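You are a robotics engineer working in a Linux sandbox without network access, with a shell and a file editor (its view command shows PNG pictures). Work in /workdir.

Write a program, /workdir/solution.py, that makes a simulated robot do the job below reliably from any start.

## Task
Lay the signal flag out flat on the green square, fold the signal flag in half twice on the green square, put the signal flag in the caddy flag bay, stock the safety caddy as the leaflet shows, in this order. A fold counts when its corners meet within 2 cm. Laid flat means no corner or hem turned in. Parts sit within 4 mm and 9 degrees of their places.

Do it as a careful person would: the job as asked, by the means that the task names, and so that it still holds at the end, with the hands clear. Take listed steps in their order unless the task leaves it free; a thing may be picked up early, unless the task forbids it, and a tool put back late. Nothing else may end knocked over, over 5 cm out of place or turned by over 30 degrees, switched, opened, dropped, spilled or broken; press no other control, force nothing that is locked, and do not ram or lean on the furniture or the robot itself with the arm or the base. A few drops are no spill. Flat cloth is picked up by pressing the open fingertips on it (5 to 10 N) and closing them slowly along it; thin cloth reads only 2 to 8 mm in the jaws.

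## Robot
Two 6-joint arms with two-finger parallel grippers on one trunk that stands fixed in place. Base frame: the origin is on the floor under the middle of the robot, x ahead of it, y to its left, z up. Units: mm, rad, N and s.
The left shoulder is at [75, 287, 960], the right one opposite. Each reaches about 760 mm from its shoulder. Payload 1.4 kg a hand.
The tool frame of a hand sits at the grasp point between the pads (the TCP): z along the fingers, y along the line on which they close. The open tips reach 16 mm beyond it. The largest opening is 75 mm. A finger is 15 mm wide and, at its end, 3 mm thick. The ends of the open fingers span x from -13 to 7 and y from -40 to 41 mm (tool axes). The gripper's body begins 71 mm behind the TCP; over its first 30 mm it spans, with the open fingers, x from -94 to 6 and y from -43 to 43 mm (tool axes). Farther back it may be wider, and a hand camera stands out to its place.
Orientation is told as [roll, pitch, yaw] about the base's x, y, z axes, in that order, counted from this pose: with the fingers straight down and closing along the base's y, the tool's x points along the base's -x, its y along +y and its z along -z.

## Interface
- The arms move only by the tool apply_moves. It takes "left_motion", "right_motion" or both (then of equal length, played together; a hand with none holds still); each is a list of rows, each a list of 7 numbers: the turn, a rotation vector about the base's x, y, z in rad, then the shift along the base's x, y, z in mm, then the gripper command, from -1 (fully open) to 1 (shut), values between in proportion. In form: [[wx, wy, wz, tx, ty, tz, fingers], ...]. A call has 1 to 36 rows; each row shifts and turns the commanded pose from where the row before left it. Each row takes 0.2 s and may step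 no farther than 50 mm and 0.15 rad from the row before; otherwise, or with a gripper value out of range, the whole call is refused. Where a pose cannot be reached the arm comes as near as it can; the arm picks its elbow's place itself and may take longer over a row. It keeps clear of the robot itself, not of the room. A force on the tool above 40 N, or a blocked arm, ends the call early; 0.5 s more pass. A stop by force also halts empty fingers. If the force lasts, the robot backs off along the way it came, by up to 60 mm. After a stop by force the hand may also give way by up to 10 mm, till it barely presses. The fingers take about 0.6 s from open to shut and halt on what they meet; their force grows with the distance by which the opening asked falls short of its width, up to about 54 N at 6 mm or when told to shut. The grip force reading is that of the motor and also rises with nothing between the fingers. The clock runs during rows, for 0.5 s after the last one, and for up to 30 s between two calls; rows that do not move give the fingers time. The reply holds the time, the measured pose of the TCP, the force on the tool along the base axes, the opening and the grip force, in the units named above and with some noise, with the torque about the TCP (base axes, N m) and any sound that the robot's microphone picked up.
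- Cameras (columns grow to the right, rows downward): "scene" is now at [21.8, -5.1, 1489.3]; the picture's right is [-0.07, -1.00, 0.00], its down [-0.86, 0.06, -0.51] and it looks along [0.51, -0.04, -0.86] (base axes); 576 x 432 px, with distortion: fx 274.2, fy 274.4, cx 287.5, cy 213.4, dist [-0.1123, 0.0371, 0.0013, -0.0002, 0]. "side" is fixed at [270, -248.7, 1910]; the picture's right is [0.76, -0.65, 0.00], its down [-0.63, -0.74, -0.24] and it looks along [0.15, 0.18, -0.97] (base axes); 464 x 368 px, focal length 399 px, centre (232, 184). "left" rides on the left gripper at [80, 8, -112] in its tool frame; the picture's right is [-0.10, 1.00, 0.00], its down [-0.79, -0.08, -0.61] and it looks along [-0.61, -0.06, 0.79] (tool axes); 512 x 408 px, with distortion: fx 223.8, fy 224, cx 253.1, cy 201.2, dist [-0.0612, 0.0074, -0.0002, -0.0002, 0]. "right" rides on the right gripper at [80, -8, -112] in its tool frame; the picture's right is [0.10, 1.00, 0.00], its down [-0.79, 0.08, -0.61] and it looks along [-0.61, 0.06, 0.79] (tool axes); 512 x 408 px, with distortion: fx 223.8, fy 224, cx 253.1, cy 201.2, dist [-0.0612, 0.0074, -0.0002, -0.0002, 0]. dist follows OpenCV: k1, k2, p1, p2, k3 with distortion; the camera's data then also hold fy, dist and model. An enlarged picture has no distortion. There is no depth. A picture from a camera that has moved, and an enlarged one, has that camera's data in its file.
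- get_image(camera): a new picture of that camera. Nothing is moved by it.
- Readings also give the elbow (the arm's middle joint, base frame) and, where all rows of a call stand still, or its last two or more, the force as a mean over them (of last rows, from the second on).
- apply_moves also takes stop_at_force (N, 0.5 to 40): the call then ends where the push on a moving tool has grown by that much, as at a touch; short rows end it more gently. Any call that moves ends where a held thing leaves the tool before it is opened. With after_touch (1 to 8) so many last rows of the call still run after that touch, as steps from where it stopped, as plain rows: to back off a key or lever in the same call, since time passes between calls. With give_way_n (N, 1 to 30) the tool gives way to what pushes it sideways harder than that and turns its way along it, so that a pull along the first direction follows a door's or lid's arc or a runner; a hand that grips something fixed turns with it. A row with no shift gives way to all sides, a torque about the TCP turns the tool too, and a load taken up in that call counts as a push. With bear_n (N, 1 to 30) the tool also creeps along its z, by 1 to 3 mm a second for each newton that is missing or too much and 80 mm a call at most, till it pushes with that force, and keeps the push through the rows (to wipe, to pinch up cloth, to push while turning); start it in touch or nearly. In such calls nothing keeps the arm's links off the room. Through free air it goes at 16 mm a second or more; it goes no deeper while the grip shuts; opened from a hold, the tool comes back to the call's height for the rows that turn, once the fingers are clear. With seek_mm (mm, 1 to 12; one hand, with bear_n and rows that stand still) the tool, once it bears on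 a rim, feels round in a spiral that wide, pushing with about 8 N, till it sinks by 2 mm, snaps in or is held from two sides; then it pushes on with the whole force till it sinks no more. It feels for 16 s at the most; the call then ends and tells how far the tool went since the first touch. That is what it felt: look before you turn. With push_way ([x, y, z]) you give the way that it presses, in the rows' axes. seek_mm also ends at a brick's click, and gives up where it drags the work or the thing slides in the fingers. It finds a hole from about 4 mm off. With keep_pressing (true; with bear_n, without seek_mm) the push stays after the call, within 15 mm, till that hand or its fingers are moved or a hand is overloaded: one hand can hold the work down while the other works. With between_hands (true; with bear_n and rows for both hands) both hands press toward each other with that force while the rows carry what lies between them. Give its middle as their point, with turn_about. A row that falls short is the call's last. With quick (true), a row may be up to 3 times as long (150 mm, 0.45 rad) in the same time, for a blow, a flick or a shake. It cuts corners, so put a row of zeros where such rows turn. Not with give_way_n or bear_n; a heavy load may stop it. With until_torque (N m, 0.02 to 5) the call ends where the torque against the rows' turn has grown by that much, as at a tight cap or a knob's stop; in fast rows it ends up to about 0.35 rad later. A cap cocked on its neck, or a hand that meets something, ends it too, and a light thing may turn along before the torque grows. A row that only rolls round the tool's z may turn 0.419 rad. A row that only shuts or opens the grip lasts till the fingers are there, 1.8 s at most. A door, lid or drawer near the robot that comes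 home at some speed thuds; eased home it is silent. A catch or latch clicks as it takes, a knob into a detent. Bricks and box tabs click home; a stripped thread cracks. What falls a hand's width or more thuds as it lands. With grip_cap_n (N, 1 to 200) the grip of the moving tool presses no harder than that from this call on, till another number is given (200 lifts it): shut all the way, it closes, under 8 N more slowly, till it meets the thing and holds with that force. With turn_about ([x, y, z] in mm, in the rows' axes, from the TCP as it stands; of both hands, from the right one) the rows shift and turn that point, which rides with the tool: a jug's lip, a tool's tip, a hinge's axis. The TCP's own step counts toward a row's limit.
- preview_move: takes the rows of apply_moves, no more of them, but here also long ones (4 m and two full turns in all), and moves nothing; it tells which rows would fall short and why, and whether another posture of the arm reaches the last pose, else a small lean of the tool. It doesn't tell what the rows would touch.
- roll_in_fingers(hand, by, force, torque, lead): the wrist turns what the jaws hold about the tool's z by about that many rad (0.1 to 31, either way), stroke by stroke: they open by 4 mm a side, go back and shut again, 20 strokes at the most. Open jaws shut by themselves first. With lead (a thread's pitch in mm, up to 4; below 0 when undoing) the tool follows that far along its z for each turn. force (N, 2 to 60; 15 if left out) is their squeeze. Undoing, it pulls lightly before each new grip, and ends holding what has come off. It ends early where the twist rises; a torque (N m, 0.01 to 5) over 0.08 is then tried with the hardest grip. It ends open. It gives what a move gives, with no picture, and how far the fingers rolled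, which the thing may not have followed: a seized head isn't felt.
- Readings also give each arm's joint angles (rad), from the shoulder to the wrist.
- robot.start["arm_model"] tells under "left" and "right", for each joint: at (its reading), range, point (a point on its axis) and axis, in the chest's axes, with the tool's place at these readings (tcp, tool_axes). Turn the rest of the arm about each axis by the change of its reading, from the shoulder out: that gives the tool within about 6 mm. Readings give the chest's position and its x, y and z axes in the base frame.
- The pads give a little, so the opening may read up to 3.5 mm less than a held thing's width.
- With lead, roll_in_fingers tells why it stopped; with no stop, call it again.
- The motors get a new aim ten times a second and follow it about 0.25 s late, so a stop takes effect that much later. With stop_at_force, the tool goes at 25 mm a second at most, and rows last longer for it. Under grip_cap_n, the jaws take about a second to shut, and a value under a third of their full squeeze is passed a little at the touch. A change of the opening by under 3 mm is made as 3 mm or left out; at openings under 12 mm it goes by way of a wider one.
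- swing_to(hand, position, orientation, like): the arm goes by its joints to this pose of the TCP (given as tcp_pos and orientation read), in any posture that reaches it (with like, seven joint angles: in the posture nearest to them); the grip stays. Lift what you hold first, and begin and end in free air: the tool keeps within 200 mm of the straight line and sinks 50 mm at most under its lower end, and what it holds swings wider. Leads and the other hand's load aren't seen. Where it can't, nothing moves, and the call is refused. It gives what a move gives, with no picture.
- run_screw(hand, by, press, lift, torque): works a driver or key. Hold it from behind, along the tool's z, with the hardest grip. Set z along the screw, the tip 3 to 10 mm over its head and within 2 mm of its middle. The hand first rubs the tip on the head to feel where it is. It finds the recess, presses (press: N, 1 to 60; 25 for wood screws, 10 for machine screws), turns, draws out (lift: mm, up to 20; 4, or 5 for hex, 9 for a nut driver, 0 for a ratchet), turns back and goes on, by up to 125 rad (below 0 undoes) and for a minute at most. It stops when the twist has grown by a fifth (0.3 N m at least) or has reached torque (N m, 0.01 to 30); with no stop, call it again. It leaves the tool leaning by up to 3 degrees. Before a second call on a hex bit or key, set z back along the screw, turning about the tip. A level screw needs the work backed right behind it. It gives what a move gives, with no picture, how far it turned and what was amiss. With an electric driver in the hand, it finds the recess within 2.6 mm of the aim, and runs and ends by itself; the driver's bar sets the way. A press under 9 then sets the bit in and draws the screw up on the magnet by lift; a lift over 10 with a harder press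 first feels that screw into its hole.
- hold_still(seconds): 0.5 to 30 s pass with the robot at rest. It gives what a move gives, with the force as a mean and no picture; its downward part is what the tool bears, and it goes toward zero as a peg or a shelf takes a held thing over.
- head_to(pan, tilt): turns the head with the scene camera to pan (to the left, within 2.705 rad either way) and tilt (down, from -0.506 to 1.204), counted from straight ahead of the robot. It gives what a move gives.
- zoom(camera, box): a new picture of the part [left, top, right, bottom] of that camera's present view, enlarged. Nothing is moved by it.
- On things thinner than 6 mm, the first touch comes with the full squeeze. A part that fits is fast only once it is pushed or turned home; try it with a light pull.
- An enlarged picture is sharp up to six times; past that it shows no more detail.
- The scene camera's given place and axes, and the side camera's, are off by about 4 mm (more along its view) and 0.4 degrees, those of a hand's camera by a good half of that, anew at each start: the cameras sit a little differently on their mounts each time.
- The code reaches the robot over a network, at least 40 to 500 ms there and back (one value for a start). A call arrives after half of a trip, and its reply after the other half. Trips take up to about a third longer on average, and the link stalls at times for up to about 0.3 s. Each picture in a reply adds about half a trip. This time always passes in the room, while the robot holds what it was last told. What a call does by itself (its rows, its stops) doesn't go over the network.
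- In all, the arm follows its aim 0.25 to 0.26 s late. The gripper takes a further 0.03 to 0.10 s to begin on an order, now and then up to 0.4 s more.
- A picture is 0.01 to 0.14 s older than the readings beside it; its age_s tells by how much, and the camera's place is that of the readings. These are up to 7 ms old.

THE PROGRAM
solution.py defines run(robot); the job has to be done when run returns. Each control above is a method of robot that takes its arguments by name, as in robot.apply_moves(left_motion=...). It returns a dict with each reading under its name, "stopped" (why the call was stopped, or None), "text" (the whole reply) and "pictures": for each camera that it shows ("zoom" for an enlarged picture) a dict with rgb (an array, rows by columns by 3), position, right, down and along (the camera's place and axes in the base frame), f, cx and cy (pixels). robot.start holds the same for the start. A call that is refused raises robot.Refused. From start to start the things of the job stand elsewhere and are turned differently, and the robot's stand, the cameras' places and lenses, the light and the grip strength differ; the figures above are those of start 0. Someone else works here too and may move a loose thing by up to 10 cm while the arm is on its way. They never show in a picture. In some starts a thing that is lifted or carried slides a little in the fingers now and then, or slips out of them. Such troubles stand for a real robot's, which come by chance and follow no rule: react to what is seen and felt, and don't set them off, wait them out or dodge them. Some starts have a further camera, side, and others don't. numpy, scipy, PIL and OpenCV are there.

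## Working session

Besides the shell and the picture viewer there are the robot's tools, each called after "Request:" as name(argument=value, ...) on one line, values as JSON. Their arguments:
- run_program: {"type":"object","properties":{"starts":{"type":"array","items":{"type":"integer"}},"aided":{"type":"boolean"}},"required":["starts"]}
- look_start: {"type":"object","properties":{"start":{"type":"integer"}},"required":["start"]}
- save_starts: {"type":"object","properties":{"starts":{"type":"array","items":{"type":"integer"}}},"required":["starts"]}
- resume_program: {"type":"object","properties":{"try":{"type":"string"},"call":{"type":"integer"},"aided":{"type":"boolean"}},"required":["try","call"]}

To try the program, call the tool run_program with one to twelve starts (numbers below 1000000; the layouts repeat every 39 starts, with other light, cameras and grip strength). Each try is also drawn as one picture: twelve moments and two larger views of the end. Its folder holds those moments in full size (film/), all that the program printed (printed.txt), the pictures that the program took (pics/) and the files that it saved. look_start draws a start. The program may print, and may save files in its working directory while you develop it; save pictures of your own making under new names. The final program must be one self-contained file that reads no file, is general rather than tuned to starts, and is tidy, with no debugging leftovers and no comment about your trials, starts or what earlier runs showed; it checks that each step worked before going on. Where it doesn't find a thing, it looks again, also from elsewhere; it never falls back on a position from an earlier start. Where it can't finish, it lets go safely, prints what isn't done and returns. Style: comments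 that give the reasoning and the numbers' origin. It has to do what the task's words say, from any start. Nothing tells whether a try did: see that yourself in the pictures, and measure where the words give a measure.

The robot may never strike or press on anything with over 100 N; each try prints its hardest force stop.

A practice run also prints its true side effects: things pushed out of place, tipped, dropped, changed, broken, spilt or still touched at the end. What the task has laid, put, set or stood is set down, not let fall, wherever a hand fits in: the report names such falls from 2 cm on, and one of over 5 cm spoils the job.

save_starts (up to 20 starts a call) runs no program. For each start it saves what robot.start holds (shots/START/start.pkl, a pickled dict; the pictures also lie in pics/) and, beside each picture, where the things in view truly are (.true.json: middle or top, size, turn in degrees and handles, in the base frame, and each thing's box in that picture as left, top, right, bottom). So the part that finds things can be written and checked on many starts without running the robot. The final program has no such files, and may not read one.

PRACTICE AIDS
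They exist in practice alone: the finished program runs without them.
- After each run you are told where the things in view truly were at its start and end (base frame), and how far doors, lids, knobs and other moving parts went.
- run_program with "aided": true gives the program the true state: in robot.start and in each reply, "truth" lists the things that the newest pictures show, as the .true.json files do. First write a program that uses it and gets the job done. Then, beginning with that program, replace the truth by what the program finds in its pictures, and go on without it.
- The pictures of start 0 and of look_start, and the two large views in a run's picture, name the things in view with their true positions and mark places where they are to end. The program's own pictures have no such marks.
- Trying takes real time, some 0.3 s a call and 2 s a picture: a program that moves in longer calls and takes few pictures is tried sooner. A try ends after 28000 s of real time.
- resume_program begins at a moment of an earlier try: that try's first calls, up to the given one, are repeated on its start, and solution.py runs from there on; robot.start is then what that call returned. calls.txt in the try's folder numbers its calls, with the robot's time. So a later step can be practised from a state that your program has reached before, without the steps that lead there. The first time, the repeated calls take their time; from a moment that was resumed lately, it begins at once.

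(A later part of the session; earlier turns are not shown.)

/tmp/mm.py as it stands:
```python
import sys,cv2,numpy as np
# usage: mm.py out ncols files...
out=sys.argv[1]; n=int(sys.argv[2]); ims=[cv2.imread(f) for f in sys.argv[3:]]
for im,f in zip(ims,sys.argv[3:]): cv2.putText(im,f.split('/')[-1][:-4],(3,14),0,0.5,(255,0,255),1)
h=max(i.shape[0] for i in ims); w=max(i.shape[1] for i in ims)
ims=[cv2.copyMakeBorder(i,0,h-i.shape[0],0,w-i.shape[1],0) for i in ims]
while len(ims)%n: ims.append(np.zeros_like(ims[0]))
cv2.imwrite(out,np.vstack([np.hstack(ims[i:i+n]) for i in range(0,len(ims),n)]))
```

View /workdir/v/m.png

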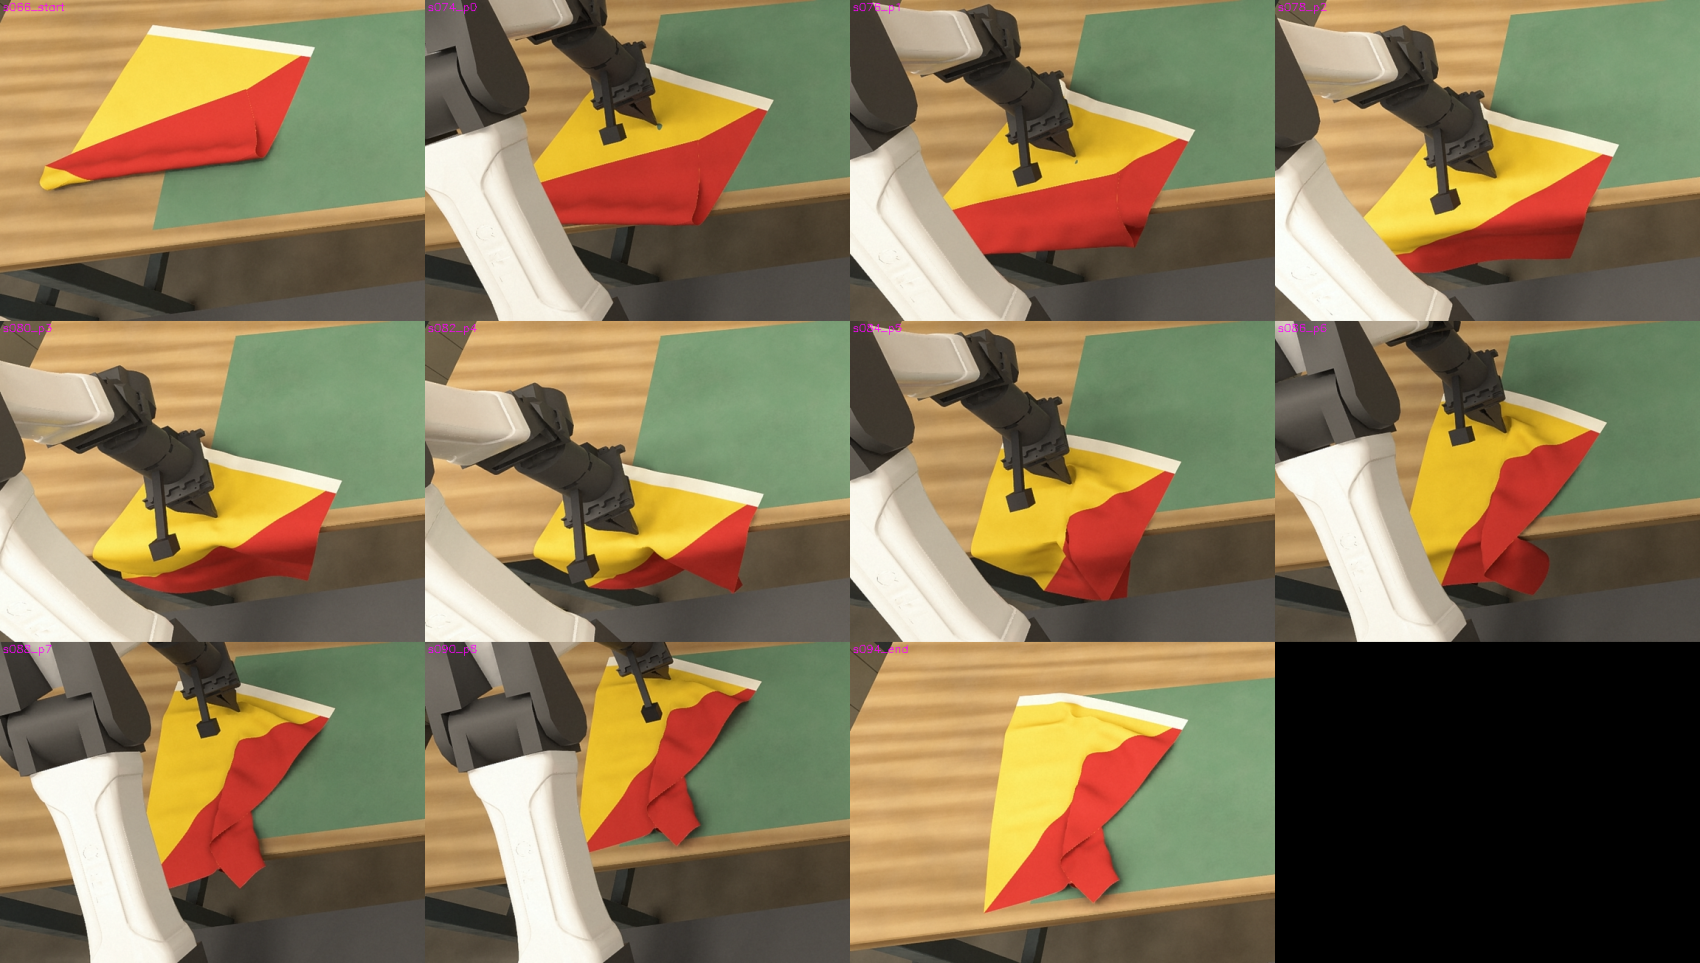

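```bash
cd /workdir; cat dev/cloth.py; cat dev/e58.py; cat dev/e57.py; cat tools/b.sh tools/last.sh
```

```text
def level_axes(arm,xy,closing,slack=.12,prefer=0):
    best=None
    for tilt in sorted(np.radians(np.arange(-45,46,5)),key=lambda t:abs(t-prefer)):
        for yaw in sorted((wrap(closing-math.pi/2),wrap(closing+math.pi/2)),key=lambda y:abs(wrap(y-arm.azimuth(xy)))):
            R=tool_axes(yaw,tilt)
            if arm.slack(tcp_for(at_height(xy,0),R),R)>slack and arm.slack(tcp_for(at_height(xy,60),R),R)>.03: return R
def tcp_for(tip,R): return tip-R@TIP_IN_TOOL
def tip_of(arm):
    p,R=arm.pose; return p+R@TIP_IN_TOOL
def over(arm,xy,R,opening,h=130):
    p,R0=arm.aimed; goal=tcp_for(at_height(xy,h),R)
    return arm.follow(arm.sweep((p,R0),(np.r_[goal[:2],max(goal[2],min(p[2],TABLE+200))],R))+[(goal,R)],step=48,opening=opening)
def pinch(b,arm,xy,R,opening=60,force=6,h=0,rows=8,pics=True,slide=(0,0),up=25):
    over(arm,xy,R,opening)
    p=tcp_for(at_height(xy,h+12),R); arm.go(p,R,step=25,rest=3); arm.settle(p,R,tolerance=2)
    arm.shift([0,0,-14-h],step=5)
    arm.play([arm.aim]*4,bear_n=force,push_way=[0,0,-1]); LOG('down',tip_of(arm),arm.force,arm.torque)
    if pics: snap_tips(b,arm,'down')
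    ks=list(np.linspace(0,1,rows+1)[1:])+[1,1]; p0,R0=arm.aim
    arm.play([(p0+k*np.r_[slide,0],R0) for k in ks],[opening*(1-k) for k in ks],bear_n=force,push_way=[0,0,-1]); LOG('shut',tip_of(arm),arm.force,arm.gap)
    if pics: snap_tips(b,arm,'shut')
    s=arm.shift([0,0,up],step=6,rest=2); arm.resume_from_reading(); LOG('up',tip_of(arm),arm.force,arm.gap,s)
    if pics: snap_tips(b,arm,'up')
    return arm.gap>.5
def both(b,lp,rp,RL,RR,step=25,**k):
    s=follow({b.left:[(tcp_for(p,RL),RL) for p in lp],b.right:[(tcp_for(p,RR),RR) for p in rp]},step=step,**k)
    LOG('both',b.left.tip,b.right.tip,b.left.gap,b.right.gap,b.left.force,b.right.force,s)
def corners(b): return world(b,ROBOT.truth['signal flag']['own_corners'])
def snap_tips(b,arm,tag):
    v=b.enlarge(arm.side,arm.lens.at(*arm.camera_pose(*arm.pose)),arm.pose[0]+np.array([[-25,-48,-15],[-25,48,-15],[25,0,25]])@(arm.pose[1]@FINGERS_DOWN).T); cv2.imwrite('s%03d_%s.png'%(ROBOT.n,tag),v.rgb[:,:,::-1])
def press(b,arm,xy,R,opening=0,force=6,h=0,**k):
    over(arm,xy,R,opening)
    p=tcp_for(at_height(xy,h+12),R); arm.go(p,R,step=25,rest=3); arm.settle(p,R,tolerance=2.5)
    arm.shift([0,0,-14-h],step=5)
    arm.play([arm.aim]*4,bear_n=force,push_way=[0,0,-1],**k); LOG('down',tip_of(arm),arm.force,arm.torque)
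def wipe(b,arm,by,force=3,step=8):
    s=arm.shift(np.r_[by,0],step=step,bear_n=force,push_way=[0,0,-1]); LOG('wiped',tip_of(arm),arm.force,s)
def up(arm,h=60):
    arm.shift([0,0,h],step=15); arm.resume_from_reading()
def unpinch(b,arm,opening=60,force=5,rows=8,slide=(0,0),pics=True):
    arm.play([arm.aim]*5,bear_n=force,push_way=[0,0,-1]); LOG('down',tip_of(arm),arm.force,arm.torque)
    ks=list(np.linspace(0,1,rows+1)[1:])+[1]; p0,R0=arm.aim
    arm.play([(p0+k*np.r_[slide,0],R0) for k in ks],[opening*k for k in ks],bear_n=force,push_way=[0,0,-1]); LOG('opened',tip_of(arm),arm.force,arm.gap)
    if pics: snap_tips(b,arm,'opened')
    up(arm)
def snap_big(b,tag): return snap(b,np.vstack([at_height(placed(b.square,box_corners(SQUARE,20)),h) for h in (0,250)]),tag)
def glide(b,arm,way,force=3,step=20):
    "way: list of (xy,R); the command keeps its offset from the reading at the start"
    p0,R0=arm.aimed; t0=arm.tip; z=(p0+R0@TIP_IN_TOOL)[2]
    s=follow({arm:[(tcp_for(np.r_[xy,z],R),R) for xy,R in way]},step=step,bear_n=force,push_way=[0,0,-1]); LOG('glide',arm.tip,arm.force,s)
def peek(b,arm,p,head,tag,tilt=40,back=45,h=25,r=45):
    R=tool_axes(head,math.radians(tilt)); xy=np.array(p[:2])-back*toward(head)
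    over(arm,xy,R,75,h=120); s=arm.go(tcp_for(at_height(xy,h),R),R,step=25,rest=3); LOG('peek',tag,arm.tip,s)
    n=np.r_[toward(head+math.pi/2),0]; c=at_height(p,12)
    v,_=b.hand_view(arm,[c+r*n+[0,0,25],c-r*n-[0,0,25]]); cv2.imwrite('s%03d_%s.png'%(ROBOT.n,tag),v.rgb[:,:,::-1]); pickle.dump((v.p,v.R,v.f,v.centre),open('s%03d_%s.pkl'%(ROBOT.n,tag),'wb'))
    arm.go(tcp_for(at_height(xy,120),R),R)
def spread(b,arm,anchor,d,o0=20,o1=75,force=5,pics=True,R=None):
    "one finger stays on the anchor, the other moves along d"
    xy=anchor+d*(o0/2+1.5); R=level_axes(arm,xy,heading(d)) if R is None else R
    press(b,arm,xy,R,o0,force)
    if pics: snap_tips(b,arm,'down')
    os_=list(np.linspace(o0,o1,9)[1:])+[o1]; p0,R0=arm.aim
    arm.play([(p0+np.r_[d*(o-o0)/2,0],R0) for o in os_],os_,bear_n=force,push_way=[0,0,-1]); LOG('spread',tip_of(arm),arm.force,arm.gap)
    if pics: snap_tips(b,arm,'spread')
    up(arm)
def truepose(b,arm,tag=''):
    view,read=b.hand_view(arm); view.hide(GRIPPER_IN_VIEW*view.f+view.centre); cv2.imwrite('s%03d_%s.png'%(ROBOT.n,tag),view.rgb[:,:,::-1])
    outline=square_outline(b.square)+caddy_outline(b.caddy,view.p); tcp,R=arm.hand_pose(view)
    posed=lambda x:view.at(tcp+turn(x[:3])@(view.p-tcp)+x[3:],turn(x[:3])@view.R)
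    fit=Fit(lambda x:[(posed(x),outline)],np.zeros(6),np.r_[[.08]*3,[20.]*3],reaches=(30,20,14,10,7,5,3,2))
    LOG('true',tag,tcp+R@TIP_IN_TOOL,np.degrees(fit.x[:3]),fit.x[3:],fit.doubt[3:],fit.agreeing,'q',np.array(ROBOT.last[arm.side+'_joint angles']) if arm.side+'_joint angles' in ROBOT.last else '')
def scoop(b,arm,edge,head,tilt=40,opening=34,spin=90,depth=9,pics=True):
    R=tool_axes(head,math.radians(tilt),math.radians(spin)); d=toward(head)
    low=TIP_IN_TOOL+[0,np.sign(spin)*(opening/2+2),0]
    at=lambda xy,h: at_height(xy,h)-R@low
    xy=edge-d*14
    over(arm,xy+d*12,R,opening,h=110)
    arm.go(at(xy,12),R,step=25,rest=3); arm.settle(at(xy,12),R,tolerance=2); arm.shift([0,0,-12],step=5)
    arm.play([arm.aim]*4,bear_n=2,push_way=[0,0,-1]); p,Rr=arm.pose; LOG('down',p+Rr@low,arm.force)
    if pics: snap_tips(b,arm,'down')
    go=(edge+d*(depth-2))-(p+Rr@low)[:2]
    s=arm.shift(np.r_[go,0],step=6,rest=1,bear_n=2,push_way=[0,0,-1]); p,Rr=arm.pose; LOG('in',p+Rr@low,arm.force,s)
    if pics: snap_tips(b,arm,'in')
    arm.resume_from_reading(); arm.fingers(0,rows=6,rest=2); LOG('shut',arm.tip,arm.gap)
    if pics: snap_tips(b,arm,'shut')
    s=arm.shift([0,0,20],step=6,rest=2); LOG('up',arm.tip,arm.gap,s)
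    if pics: snap_tips(b,arm,'up')
    return arm.gap>.3
def way_axes(arm,pts,closing,prefer=0,slack=.13):
    for tilt in sorted(np.radians(np.arange(-45,46,5)),key=lambda t:abs(t-prefer)):
        for yaw in sorted((wrap(closing-math.pi/2),wrap(closing+math.pi/2)),key=lambda y:abs(wrap(y-arm.azimuth(pts[0])))):
            R=tool_axes(yaw,tilt)
            if all(arm.slack(tcp_for(at_height(p,5),R),R)>slack for p in pts): return R
def hover_stroke(b,arm,a,e,h,opening=70,R=None,pics=0,step=8):
    d=unit(e-a); R=way_axes(arm,[a,e],heading(d)+math.pi/2) if R is None else R
    over(arm,a,R,opening,h=60)
    p=tcp_for(at_height(a,h),R); arm.go(p,R,step=20,rest=2); arm.settle(p,R,tolerance=2); LOG('from',arm.tip)
    n=max(1,pics)
    for k in range(1,n+1):
        p0,R0=arm.aimed; arm.go(p0+np.r_[(e-a)/n,TABLE+h-arm.tip[2]],R,step=step); LOG('at',arm.tip)
        if pics: snap_hand(b,arm,'st')
    arm.go(arm.aimed[0]+[0,0,70],R)
def flag_axes(b):
    A,B,C,D=corners(b); u=unit(D-A); return A,B,C,D,u,np.array([u[1],-u[0]])
def Gp(b): return lambda x,y,h:at_height(placed(b.square,(x,y)),h)
def snap_hang(b,tag): 
    G=Gp(b); return snap(b,[G(-150,230,0),G(200,-230,380),G(200,230,380),G(-150,-230,0)],tag)
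def drag(b,arm,a,e,h0,h1,opening=75,force=5,tilt=0,step=12):
    "press at a with closing heading h0, slide to e with heading h1"
    R0=way_axes(arm,[a,e],h0,prefer=tilt); R1=turn([0,0,h1-h0])@R0
    press(b,arm,a,R0,opening,force)
    glide(b,arm,[(e,R1)],force=force,step=step); up(arm)
def spread2(b,arm,anchor,d,o0=16,o1=75,force=4,pics=True):
    xy=anchor+d*(o0/2+1.5); R=way_axes(arm,[xy,xy+d*30],heading(d),slack=.17)
    if R is None: LOG('no reach'); return False
    spread(b,arm,anchor,d,o0,o1,force,pics,R); return True
def aside(b,arm):
    p,R=arm.aimed; g=np.array([330.,560.,TABLE+170]) if arm.side=='left' else np.array([250.,-350.,TABLE+220])
    arm.follow([(np.r_[p[:2],max(p[2],TABLE+130)],R)]+arm.sweep((np.r_[p[:2],max(p[2],TABLE+130)],R),(g,tool_axes(arm.azimuth(g),.3)),parts=3),step=48)
def stretch(b,pl,pr,dl,dr,force=5,opening=0,step=8):
    L,R=b.left,b.right; pts={L:np.array(pl,float),R:np.array(pr,float)}; by={L:np.array(dl,float),R:np.array(dr,float)}; ax={}
    for a in (L,R):
        far=max((pts[a],pts[a]+by[a]),key=lambda p:length(p-ARM_BASE[a.side][:2])); ax[a]=tool_axes(a.azimuth(pts[a]))
        for t in np.radians(np.arange(0,46,5)):
            ax[a]=tool_axes(a.azimuth(far),t)
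            if a.slack(tcp_for(at_height(far,0),ax[a]),ax[a])>.15: break
    def to(h,**k): return follow({a:[(tcp_for(at_height(pts[a],h),ax[a]),ax[a])] for a in (L,R)},**k)
    follow({a:[(np.r_[a.aimed[0][:2],max(a.aimed[0][2],TABLE+70)],a.aimed[1])] for a in (L,R)},step=40)
    to(70,step=48,openings={L:opening,R:opening}); to(12,step=25,rest=2); to(-3,step=6)
    play({a:([a.aim]*4,[opening]*4) for a in (L,R)},bear_n=force,push_way=[0,0,-1]); LOG('down',L.tip,R.tip,L.force,R.force)
    n=math.ceil(max(length(dl),length(dr))/step)
    s=play({a:([(a.aim[0]+np.r_[by[a],0]*k/n,a.aim[1]) for k in range(1,n+1)],[opening]*n) for a in (L,R)},bear_n=force,push_way=[0,0,-1]); LOG('pulled',L.tip,R.tip,L.force,R.force,s)
    play({a:([(a.aim[0]+[0,0,h],a.aim[1]) for h in (15,30,50,70)],[opening]*4) for a in (L,R)})
    for a in (L,R): a.resume_from_reading()
def nudge(b,arm,anchor,d,o0=20,o1=45,force=4,roll=2.5,pics=True,rows=6):
    "anchor finger stays (and is lower by roll degrees); the other moves along d"
    xy=anchor+d*(o0/2+1.5); R=way_axes(arm,[xy,xy+d*(o1-o0)/2],heading(d),slack=.16)
    if R is None: LOG('no reach'); return None
    R=turn(math.radians(roll)*np.array([d[1],-d[0],0]))@R
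    press(b,arm,xy,R,o0,force)
    p,Rr=arm.pose; y=Rr[:,1]*np.sign(Rr[:2,1]@d); LOG('roll',math.degrees(math.asin(y[2])),'tilt',math.degrees(math.acos(-Rr[2,2])))
    if pics: snap_tips(b,arm,'down')
    os_=list(np.linspace(o0,o1,rows+1)[1:])+[o1]; p0,R0=arm.aim
    arm.play([(p0+np.r_[d,math.radians(roll)]*(o-o0)/2,R0) for o in os_],os_,bear_n=force,push_way=[0,0,-1]); LOG('spread',tip_of(arm),arm.force,arm.gap)
    if pics: snap_tips(b,arm,'spread')
    return R
def flap_axes(b):
    A,B,C,D=corners(b); e1=unit(B-C); return C,e1,np.array([-e1[1],e1[0]])
def stroke(b,arm,a,e,h,opening=70,step=8,pics=False):
    "level stroke; the height is steered while moving so that friction acts the same way throughout"
    d=unit(e-a); R=way_axes(arm,[a,e],heading(d)+math.pi/2)
    if R is None: LOG('no reach'); return
    a0=a-25*d
    over(arm,a0,R,opening,h=60)
    arm.go(tcp_for(at_height(a0,h+6),R),R,step=20); 
    pts=[a]+[a+(e-a)*k for k in (.25,.6,1)]; dz=0; zs=[]
    for q in pts:
        arm.go(tcp_for(at_height(q,h+dz),R),R,step=step); dz+=TABLE+h-arm.tip[2]; zs.append(arm.tip[2]-TABLE)
        if pics: snap_hand(b,arm,'st')
    LOG('stroke',a,e,np.array(zs))
    arm.go(arm.aimed[0]+[0,0,70],R)
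def TT(arm):
    t=ROBOT.truth['signal flag']; LOG(arm.tip,arm.gap,str(t['own_corners']).replace('.0',''),t['top_z'],t['lies_open'])
def tiplift(b,arm,o0=75,o1=38,force=5,pics=True):
    n=math.ceil((o0-o1)/4); os_=list(np.linspace(o0,o1,n+1)[1:])+[o1]
    arm.play([arm.aim]*len(os_),os_,bear_n=force,push_way=[0,0,-1])
    if pics: snap_tips(b,arm,'arch'); TT(arm)
    z0=arm.read[0][2]
    arm.shift([0,0,14],step=4,rest=1); arm.resume_from_reading()
    p0,R0=arm.aim; rise=z0+31-p0[2]+3
    ks=np.arange(1,9)/8
    arm.play([(p0+[0,0,rise*k],R0) for k in [*ks,1]],[*np.interp(ks,[0,.3,1],[o1,o1,19]),19])
    if pics: snap_tips(b,arm,'wedged'); TT(arm)
    arm.play([arm.aim],[0]); LOG('shut',arm.gap)
    return arm.gap>.3
def press_exact(b,arm,xy,R,opening,force=5):
    "from low over the cloth; steers the sideways error out on the way down"
    p=tcp_for(at_height(xy,22),R); arm.go(p,R,step=20,opening=opening,rest=2)
    for h in (14,8):
        off=np.r_[xy,TABLE+h]-arm.tip; arm.shift(off,step=5,rest=2)
    off=np.r_[xy,TABLE-2]-arm.tip; arm.shift(off,step=5)
    arm.play([arm.aim]*4,bear_n=force,push_way=[0,0,-1]); LOG('down',xy,arm.tip,arm.force)
def reach_axes(arm,pts,spins=(0,-90,90,-45,45),slack=.15):
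    far=max(pts,key=lambda p:length(p-ARM_BASE[arm.side][:2]))
    for t in np.radians(np.arange(0,46,3)):
        for s in (spins if t<.4 else [s for s in spins if abs(s)>60]):
            R=tool_axes(arm.azimuth(far),t,math.radians(s))
            if all(arm.slack(tcp_for(at_height(p,0),R),R)>slack for p in pts): return R
    return tool_axes(arm.azimuth(far),math.radians(45),-math.pi/2)
def pull2(b,pl,pr,dl,dr,force=3,step=3):
    L,R=b.left,b.right; pts={L:np.array(pl,float),R:np.array(pr,float)}; by={L:np.array(dl,float),R:np.array(dr,float)}
    ax={a:reach_axes(a,[pts[a],pts[a]+by[a]]) for a in (L,R)}
    def to(h,**k): return follow({a:[(tcp_for(at_height(pts[a],h),ax[a]),ax[a])] for a in (L,R)},**k)
    follow({a:[(np.r_[a.aimed[0][:2],max(a.aimed[0][2],TABLE+110)],a.aimed[1])] for a in (L,R)},step=40)
    to(90,step=48,openings={L:0,R:0}); to(16,step=25,rest=2)
    off={a:np.r_[pts[a],TABLE-2]-a.tip for a in (L,R)}
    play({a:([(a.aim[0]+off[a]*k/4,a.aim[1]) for k in range(1,5)],[0]*4) for a in (L,R)})
    play({a:([a.aim]*4,[0]*4) for a in (L,R)},bear_n=force,push_way=[0,0,-1]); t0={a:a.tip for a in (L,R)}
    n=math.ceil(max(length(dl),length(dr))/step)
    s=play({a:([(a.aim[0]+np.r_[by[a],0]*k/n,a.aim[1]) for k in range(1,n+1)],[0]*n) for a in (L,R)},bear_n=force,push_way=[0,0,-1]); LOG('pulled',t0[L][:2]-pl,t0[R][:2]-pr,L.tip-t0[L],R.tip-t0[R],s)
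    play({a:([(a.aim[0]+[0,0,h],a.aim[1]) for h in (5,10,20,40,70)],[0]*5) for a in (L,R)})
    for a in (L,R): a.resume_from_reading()
def sides(b):
    P=corners(b); LOG('AB BC CD DA AC BD',[round(length(P[i]-P[j])) for i,j in ((0,1),(1,2),(2,3),(3,0),(0,2),(1,3))]); return P
def stroke1(b,arm,a,e,h,step=6,opening=0,R=None):
    d=unit(e-a); R=reach_axes(arm,[a,e],spins=(0,-70,70),slack=.17) if R is None else R
    a0=a-20*d; p,R0=arm.aimed
    arm.follow([(np.r_[p[:2],max(p[2],TABLE+70)],R0),(tcp_for(at_height(a0,60),R),R)],step=45,opening=opening)
    arm.go(tcp_for(at_height(a0,h+6),R),R,step=20)
    dz=0; zs=[]
    for k in (0,.3,.65,1):
        arm.go(tcp_for(at_height(a+(e-a)*k,h+dz),R),R,step=step); dz+=TABLE+h-arm.tip[2]; zs.append(arm.tip[2]-TABLE)
    LOG('stroke',a,e,np.array(zs))
    arm.go(arm.aimed[0]+[0,0,60],R)
def move_flag(b,arm,a,by,ang=0,spin=0):
    R0=way_axes(arm,[a,a+by],spin,slack=.15); press(b,arm,a,R0,75,5)
    glide(b,arm,[(a+by,turn([0,0,ang])@R0)],force=5,step=2.5); arm.shift([0,0,40],step=8); arm.resume_from_reading()
def foldpts(b):
    return world(b,ROBOT.truth['signal flag']['corners'])
def scoop2(b,arm,edge,head,tilt=42,opening=40,spin=90,depth=10,h=1,pics=True):
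    R=tool_axes(head,math.radians(tilt),math.radians(spin)); d=toward(head)
    low=TIP_IN_TOOL+[0,np.sign(spin)*(opening/2+1.5),0]
    if (R@low)[2]>(R@TIP_IN_TOOL)[2]: low=low*[1,-1,1]
    at=lambda xy,h: at_height(xy,h)-R@low
    lowp=lambda: arm.pose[0]+arm.pose[1]@low
    xy=edge-d*18
    over(arm,xy+d*12,R,opening,h=110)
    arm.go(at(xy,h+10),R,step=25,rest=2); arm.settle(at(xy,h+10),R,tolerance=2); 
    arm.shift(at_height(xy+4*d,h)-lowp(),step=5,rest=1); LOG('down',lowp(),arm.force)
    if pics: snap_hand(b,arm,'down')
    arm.shift(at_height(edge-3*d,h)-lowp(),step=5,rest=1); LOG('near',lowp(),arm.force)
    arm.shift(at_height(edge+depth*d,h)-lowp(),step=5,rest=1); LOG('in',lowp(),arm.force)
    if pics: snap_hand(b,arm,'in')
    arm.fingers(19,rows=4,rest=0); arm.play([arm.aim],[0]); LOG('shut',arm.tip,arm.gap)
    if pics: snap_hand(b,arm,'shut')
    return arm.gap>.3
def hook_in(b,arm,edge,head,tilt=50,spin=90,depth=18,h=2,opening=0):
    R=tool_axes(head,math.radians(tilt),math.radians(spin)); d=toward(head)
    xy=edge-d*18
    over(arm,xy+d*12,R,opening,h=110)
    p=tcp_for(at_height(xy,h+10),R); arm.go(p,R,step=25,rest=2); arm.settle(p,R,tolerance=2)
    for k in (-14,-3,depth): arm.shift(at_height(edge+k*d,h)-arm.tip,step=5,rest=1); LOG('in',arm.tip,arm.force)
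    return R
def hook_in(b,arm,edge,head,tilt=50,spin=90,depth=18,h=2,opening=0):
    R=tool_axes(head,math.radians(tilt),math.radians(spin)); d=toward(head)
    xy=edge-d*30
    over(arm,xy+d*12,R,opening,h=110)
    p=tcp_for(at_height(xy,h+8),R); arm.go(p,R,step=25,rest=2); arm.settle(p,R,tolerance=2)
    for k,g in ((-24,.8),(-16,.6),(-8,.6),(2,.6),(depth,.5)):
        goal=at_height(edge+k*d,h); off=goal-arm.tip; off[2]*=g; arm.shift(off,step=4,rest=1); LOG('in',arm.tip,arm.force)
    return R
def fold_line(b):
    "ends of the fold (near/fly end, far end), outward normal, depth of C"
    A,B,C,D,u,v=flag_axes(b); C0=A+305*u+381*v; n=unit(C0-C); m=(C+C0)/2; dep=length(C0-C)/2
    far=C0-v*dep/(n@v); l=dep/max(n@u,1e-3)
    near=C0-u*l if l<305 else A+381*v-v*(dep-305*(n@u))/(n@v)
    return near,far,n,dep,math.degrees(math.atan2(n@u,n@v)),l
def FL(b,tag=''):
    near,far,n,dep,ang,l=fold_line(b); A,B,C,D,u,v=flag_axes(b); t=ROBOT.truth['signal flag']
    LOG('fold',tag,'depth',dep,'angle',ang,'fly leg',l,'B',(B-A)@u,(B-A)@v,t['own_corners'][1][2],'Cz',t['own_corners'][2][2],'top',t['top_z'],'open',t['lies_open'])
def snap_w(b,tag,c=(430,330),r=230): return snap(b,np.array([[c[0]+r*i,c[1]+r*j,TABLE] for i in (-1,1) for j in (-1,1)]),tag)
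def twist(b,arm,a,e,ang,closing,opening=75,force=5,step=2.5,parts=1,tag=None):
    "press at a with the given closing heading, go to e while turning by ang"
    best=None
    for yaw in (closing-math.pi/2,closing+math.pi/2):
        for tilt in np.radians([0,5,10,15,20,25,30,-5,-10,-15]):
            R0=tool_axes(yaw,tilt); s=min(arm.slack(tcp_for(at_height(a+(e-a)*k,0),Rk),Rk) for k in (0,.5,1) for Rk in [turn([0,0,ang*k])@R0])
            if best is None or min(s,.16)>best[0]+.005: best=(min(s,.16),R0)
    R0=best[1]; LOG('slack',best[0],R0[:,2])
    press(b,arm,a,R0,opening,force)
    n=max(1,math.ceil(max(length(e-a),abs(ang)*130)/step/parts)); p0,Ra=arm.aimed; z=(p0+Ra@TIP_IN_TOOL)[2]
    for j in range(parts):
        z=(arm.aimed[0]+arm.aimed[1]@TIP_IN_TOOL)[2]; poses=[]
        for k in (j+np.arange(1,n+1)/n)/parts:
            Rk=turn([0,0,ang*k])@R0; poses.append(arm.calibration.reading(tcp_for(np.r_[a+(e-a)*k,z],Rk),Rk))
        s=arm.play(poses,bear_n=force,push_way=[0,0,-1]); LOG('glide',arm.tip,arm.force,s)
        if tag: snap_w(b,tag+str(j))
def off(arm): arm.shift([0,0,12],step=3); arm.shift([0,0,40],step=15); arm.resume_from_reading()
def down2(b,at,opening,force=6):
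    "at: {arm:(xy,R)}"
    for a,(xy,R) in at.items(): over(a,xy,R,opening,h=90)
    follow({a:[(tcp_for(at_height(xy,20),R),R)] for a,(xy,R) in at.items()},step=25,rest=2)
    for h in (10,-2):
        o={a:np.r_[xy,TABLE+h]-a.tip for a,(xy,R) in at.items()}
        play({a:([(a.aim[0]+o[a]*k,a.aim[1]) for k in (.33,.67,1,1)],[opening]*4) for a in at})
    play({a:([a.aim]*4,[opening]*4) for a in at},bear_n=force,push_way=[0,0,-1]); LOG('down',*[x for a,(xy,R) in at.items() for x in (a.tip-np.r_[xy,TABLE],a.force)])
def close2(b,arms,o0,o1,slide=(0,0),force=6,rows=10):
    ks=list(np.linspace(0,1,rows+1)[1:])+[1,1]
    s=play({a:([(a.aim[0]+k*np.r_[slide,0],a.aim[1]) for k in ks],[o0+(o1-o0)*k for k in ks]) for a in arms},bear_n=force,push_way=[0,0,-1]); LOG('closed',*[x for a in arms for x in (a.tip,a.gap)],s)
def shift2(b,by,step=6,rest=1,**k):
    n=max(1,math.ceil(max(length(x) for x in by.values())/step)); ks=list(np.arange(1,n+1)/n)+[1]*rest
    s=play({a:([(a.aim[0]+np.array(by[a],float)*q,a.aim[1]) for q in ks],[a.opening]*len(ks)) for a in by},**k); LOG('shift',*[x for a in by for x in (a.tip,a.gap)],s)
def roll_of(arm,d):
    y=arm.pose[1][:,1]; y=y*np.sign(y[:2]@d); return math.degrees(math.asin(y[2]))
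def plough(b,arm,anchor,d,roll,o0=14,o1=75,force=5,parts=2):
    xy=anchor+d*(o0/2+1.5); R=way_axes(arm,[xy,xy+d*(o1-o0)/2],heading(d),slack=.16)
    ax=np.array([d[1],-d[0],0]); R=turn(math.radians(roll)*ax)@R
    over(arm,xy,R,o0,h=70); press_exact(b,arm,xy,R,o0,force)
    for k in range(3):
        e=roll-roll_of(arm,d); LOG('roll',roll_of(arm,d))
        if abs(e)<.3: break
        p,Ra=arm.aim; Q=turn(math.radians(e)*ax); arm.play([(p+Ra@TIP_IN_TOOL-Q@Ra@TIP_IN_TOOL,Q@Ra)]*3,bear_n=force,push_way=[0,0,-1])
    oo=np.linspace(o0,o1,parts+1)
    for a,e in zip(oo[:-1],oo[1:]):
        n=math.ceil((e-a)/4); os_=list(np.linspace(a,e,n+1)[1:])+[e]; p0,R0=arm.aim
        arm.play([(p0+np.r_[d,math.radians(roll)]*(o-a)/2,R0) for o in os_],os_,bear_n=force,push_way=[0,0,-1]); LOG('spread',roll_of(arm,d),arm.force)
        snap_hand(b,arm,'sp'); TT(arm)
def mass(b):
    "centre of friction and mean radius, with the flap mirrored"
    A,B,C,D,u,v=flag_axes(b); g=np.array([A+i*u+j*v for i in np.linspace(8,297,19) for j in np.linspace(8,373,24)])
    C0=A+305*u+381*v
    if length(C0-C)>50:
        n=unit(C0-C); s=np.maximum((g-(C+C0)/2)@n,0); g=g-2*s[:,None]*n
    c=g.mean(0); return c,np.linalg.norm(g-c,axis=1).mean()
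def rot2(a): return turn([0,0,a])[:2,:2]
def tow(b,arm,d,ang,ahead=50,force=3,step=3,parts=1,tag=None,at=None,lift=True):
    c,r=mass(b); d=np.array(d,float); ang=ang if abs(ang)>1e-3 else 1e-3
    P=c+d/2+rot2(math.pi/2)@d/2/math.tan(ang/2); rho=length(P-c); t=rot2(-ang/2)@unit(d)
    a=c-unit(P-c)*r*r/rho+ahead*t if at is None else at
    way=lambda k:P+rot2(ang*k)@(a-P)
    az=np.mean([arm.azimuth(way(k)) for k in (0,.5,1)]); R0=tool_axes(az-ang/2)
    LOG('tow',c,r,'contact',a-c,'from',a,'via',way(.5),'to',way(1))
    pose=lambda k,z:arm.leaned(tcp_for(np.r_[way(k),z],turn([0,0,ang*k])@R0),turn([0,0,ang*k])@R0,slack=.14)
    press(b,arm,a,pose(0,TABLE)[1],0,force)
    n=math.ceil(length(a-P)*abs(ang)/step/parts)
    for j in range(parts):
        z=(arm.aimed[0]+arm.aimed[1]@TIP_IN_TOOL)[2]
        s=arm.play([arm.calibration.reading(*pose(k,z)) for k in (j+np.arange(1,n+1)/n)/parts],bear_n=force,push_way=[0,0,-1]); LOG('glide',arm.tip,arm.force,s)
        if tag: snap_w(b,tag+str(j))
    if lift: off(arm)
def aside(b,arm):
    p,R=arm.aimed; g=np.array([330.,640.,TABLE+200]) if arm.side=='left' else np.array([250.,-350.,TABLE+220])
    arm.follow([(np.r_[p[:2],max(p[2],TABLE+130)],R)]+arm.sweep((np.r_[p[:2],max(p[2],TABLE+130)],R),(g,tool_axes(arm.azimuth(g),.3)),parts=3),step=40)
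def run(robot):
    b=restore(robot,'069_start0',65); L,R=b.left,b.right; G=Gp(b); snap_w(b,'start'); xe=G(0,0,0)[0]-217
    c,r=mass(b); a=np.array([c[0]+70,c[1]-10]); R0=tool_axes(L.azimuth(a)+.15)
    pose=lambda x,z:L.leaned(tcp_for(np.r_[x,a[1],z],R0),R0,slack=.14)
    press(b,L,a,pose(a[0],TABLE)[1],0,3); x0=a[0]
    for j,x in enumerate((xe+165,xe+110,xe+75,xe+45,xe+20,xe+110,xe+200,xe+290,xe+350)):
        z=(L.aimed[0]+L.aimed[1]@TIP_IN_TOOL)[2]; n=math.ceil(abs(x-x0)/3)
        s=L.play([L.calibration.reading(*pose(q,z)) for q in np.linspace(x0,x,n+1)[1:]],bear_n=3.5,push_way=[0,0,-1]); x0=x; LOG('glide',L.tip,L.force,s)
        snap_w(b,'p%d'%j,c=(400,380)); mark(b)
    off(L); aside(b,L); snap_w(b,'end',c=(480,380)); mark(b,'e')
def run(robot):
    b=restore(robot,'009_start0',38); L,R=b.left,b.right; G=Gp(b); snap_sq(b,'start'); xe=G(0,0,0)[0]-217
    c,r=mass(b); tow(b,L,np.array([xe+290,230])-c,0,tag='m'); mark(b,'moved')
    n=fold_line(b)[2]; tow(b,L,[-50,205],wrap(math.pi-heading(n)),parts=3,tag='r'); aside(b,L); snap_w(b,'turned',c=(480,380)); FL(b); LOG(math.degrees(heading(fold_line(b)[2]))); mark(b,'t')
#!/bin/bash
# build a development solution: modules + the given experiment
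cd /workdir; cat src/[0-8]*.py dev/devhead.py "$@" > solution.py; python3 -m py_compile solution.py
#!/bin/bash
cd /workdir; d=$(ls -d runs/* | tail -1); echo $d; grep -v -e ' sight ' -e 'MARK $' $d/log.txt | cut -c1-220; python3 -c "import cv2,numpy; cv2.imwrite('v/m.png',numpy.zeros((8,8,3),numpy.uint8))"; python3 tools/mm.py v/m.png ${1:-4} $d/s[0-9]*.png; python3 -c "
import cv2
im=cv2.imread('v/m.png'); k=min(1,1700/im.shape[1]); cv2.imwrite('v/m.png',cv2.resize(im,None,fx=k,fy=k,interpolation=cv2.INTER_AREA))"
```

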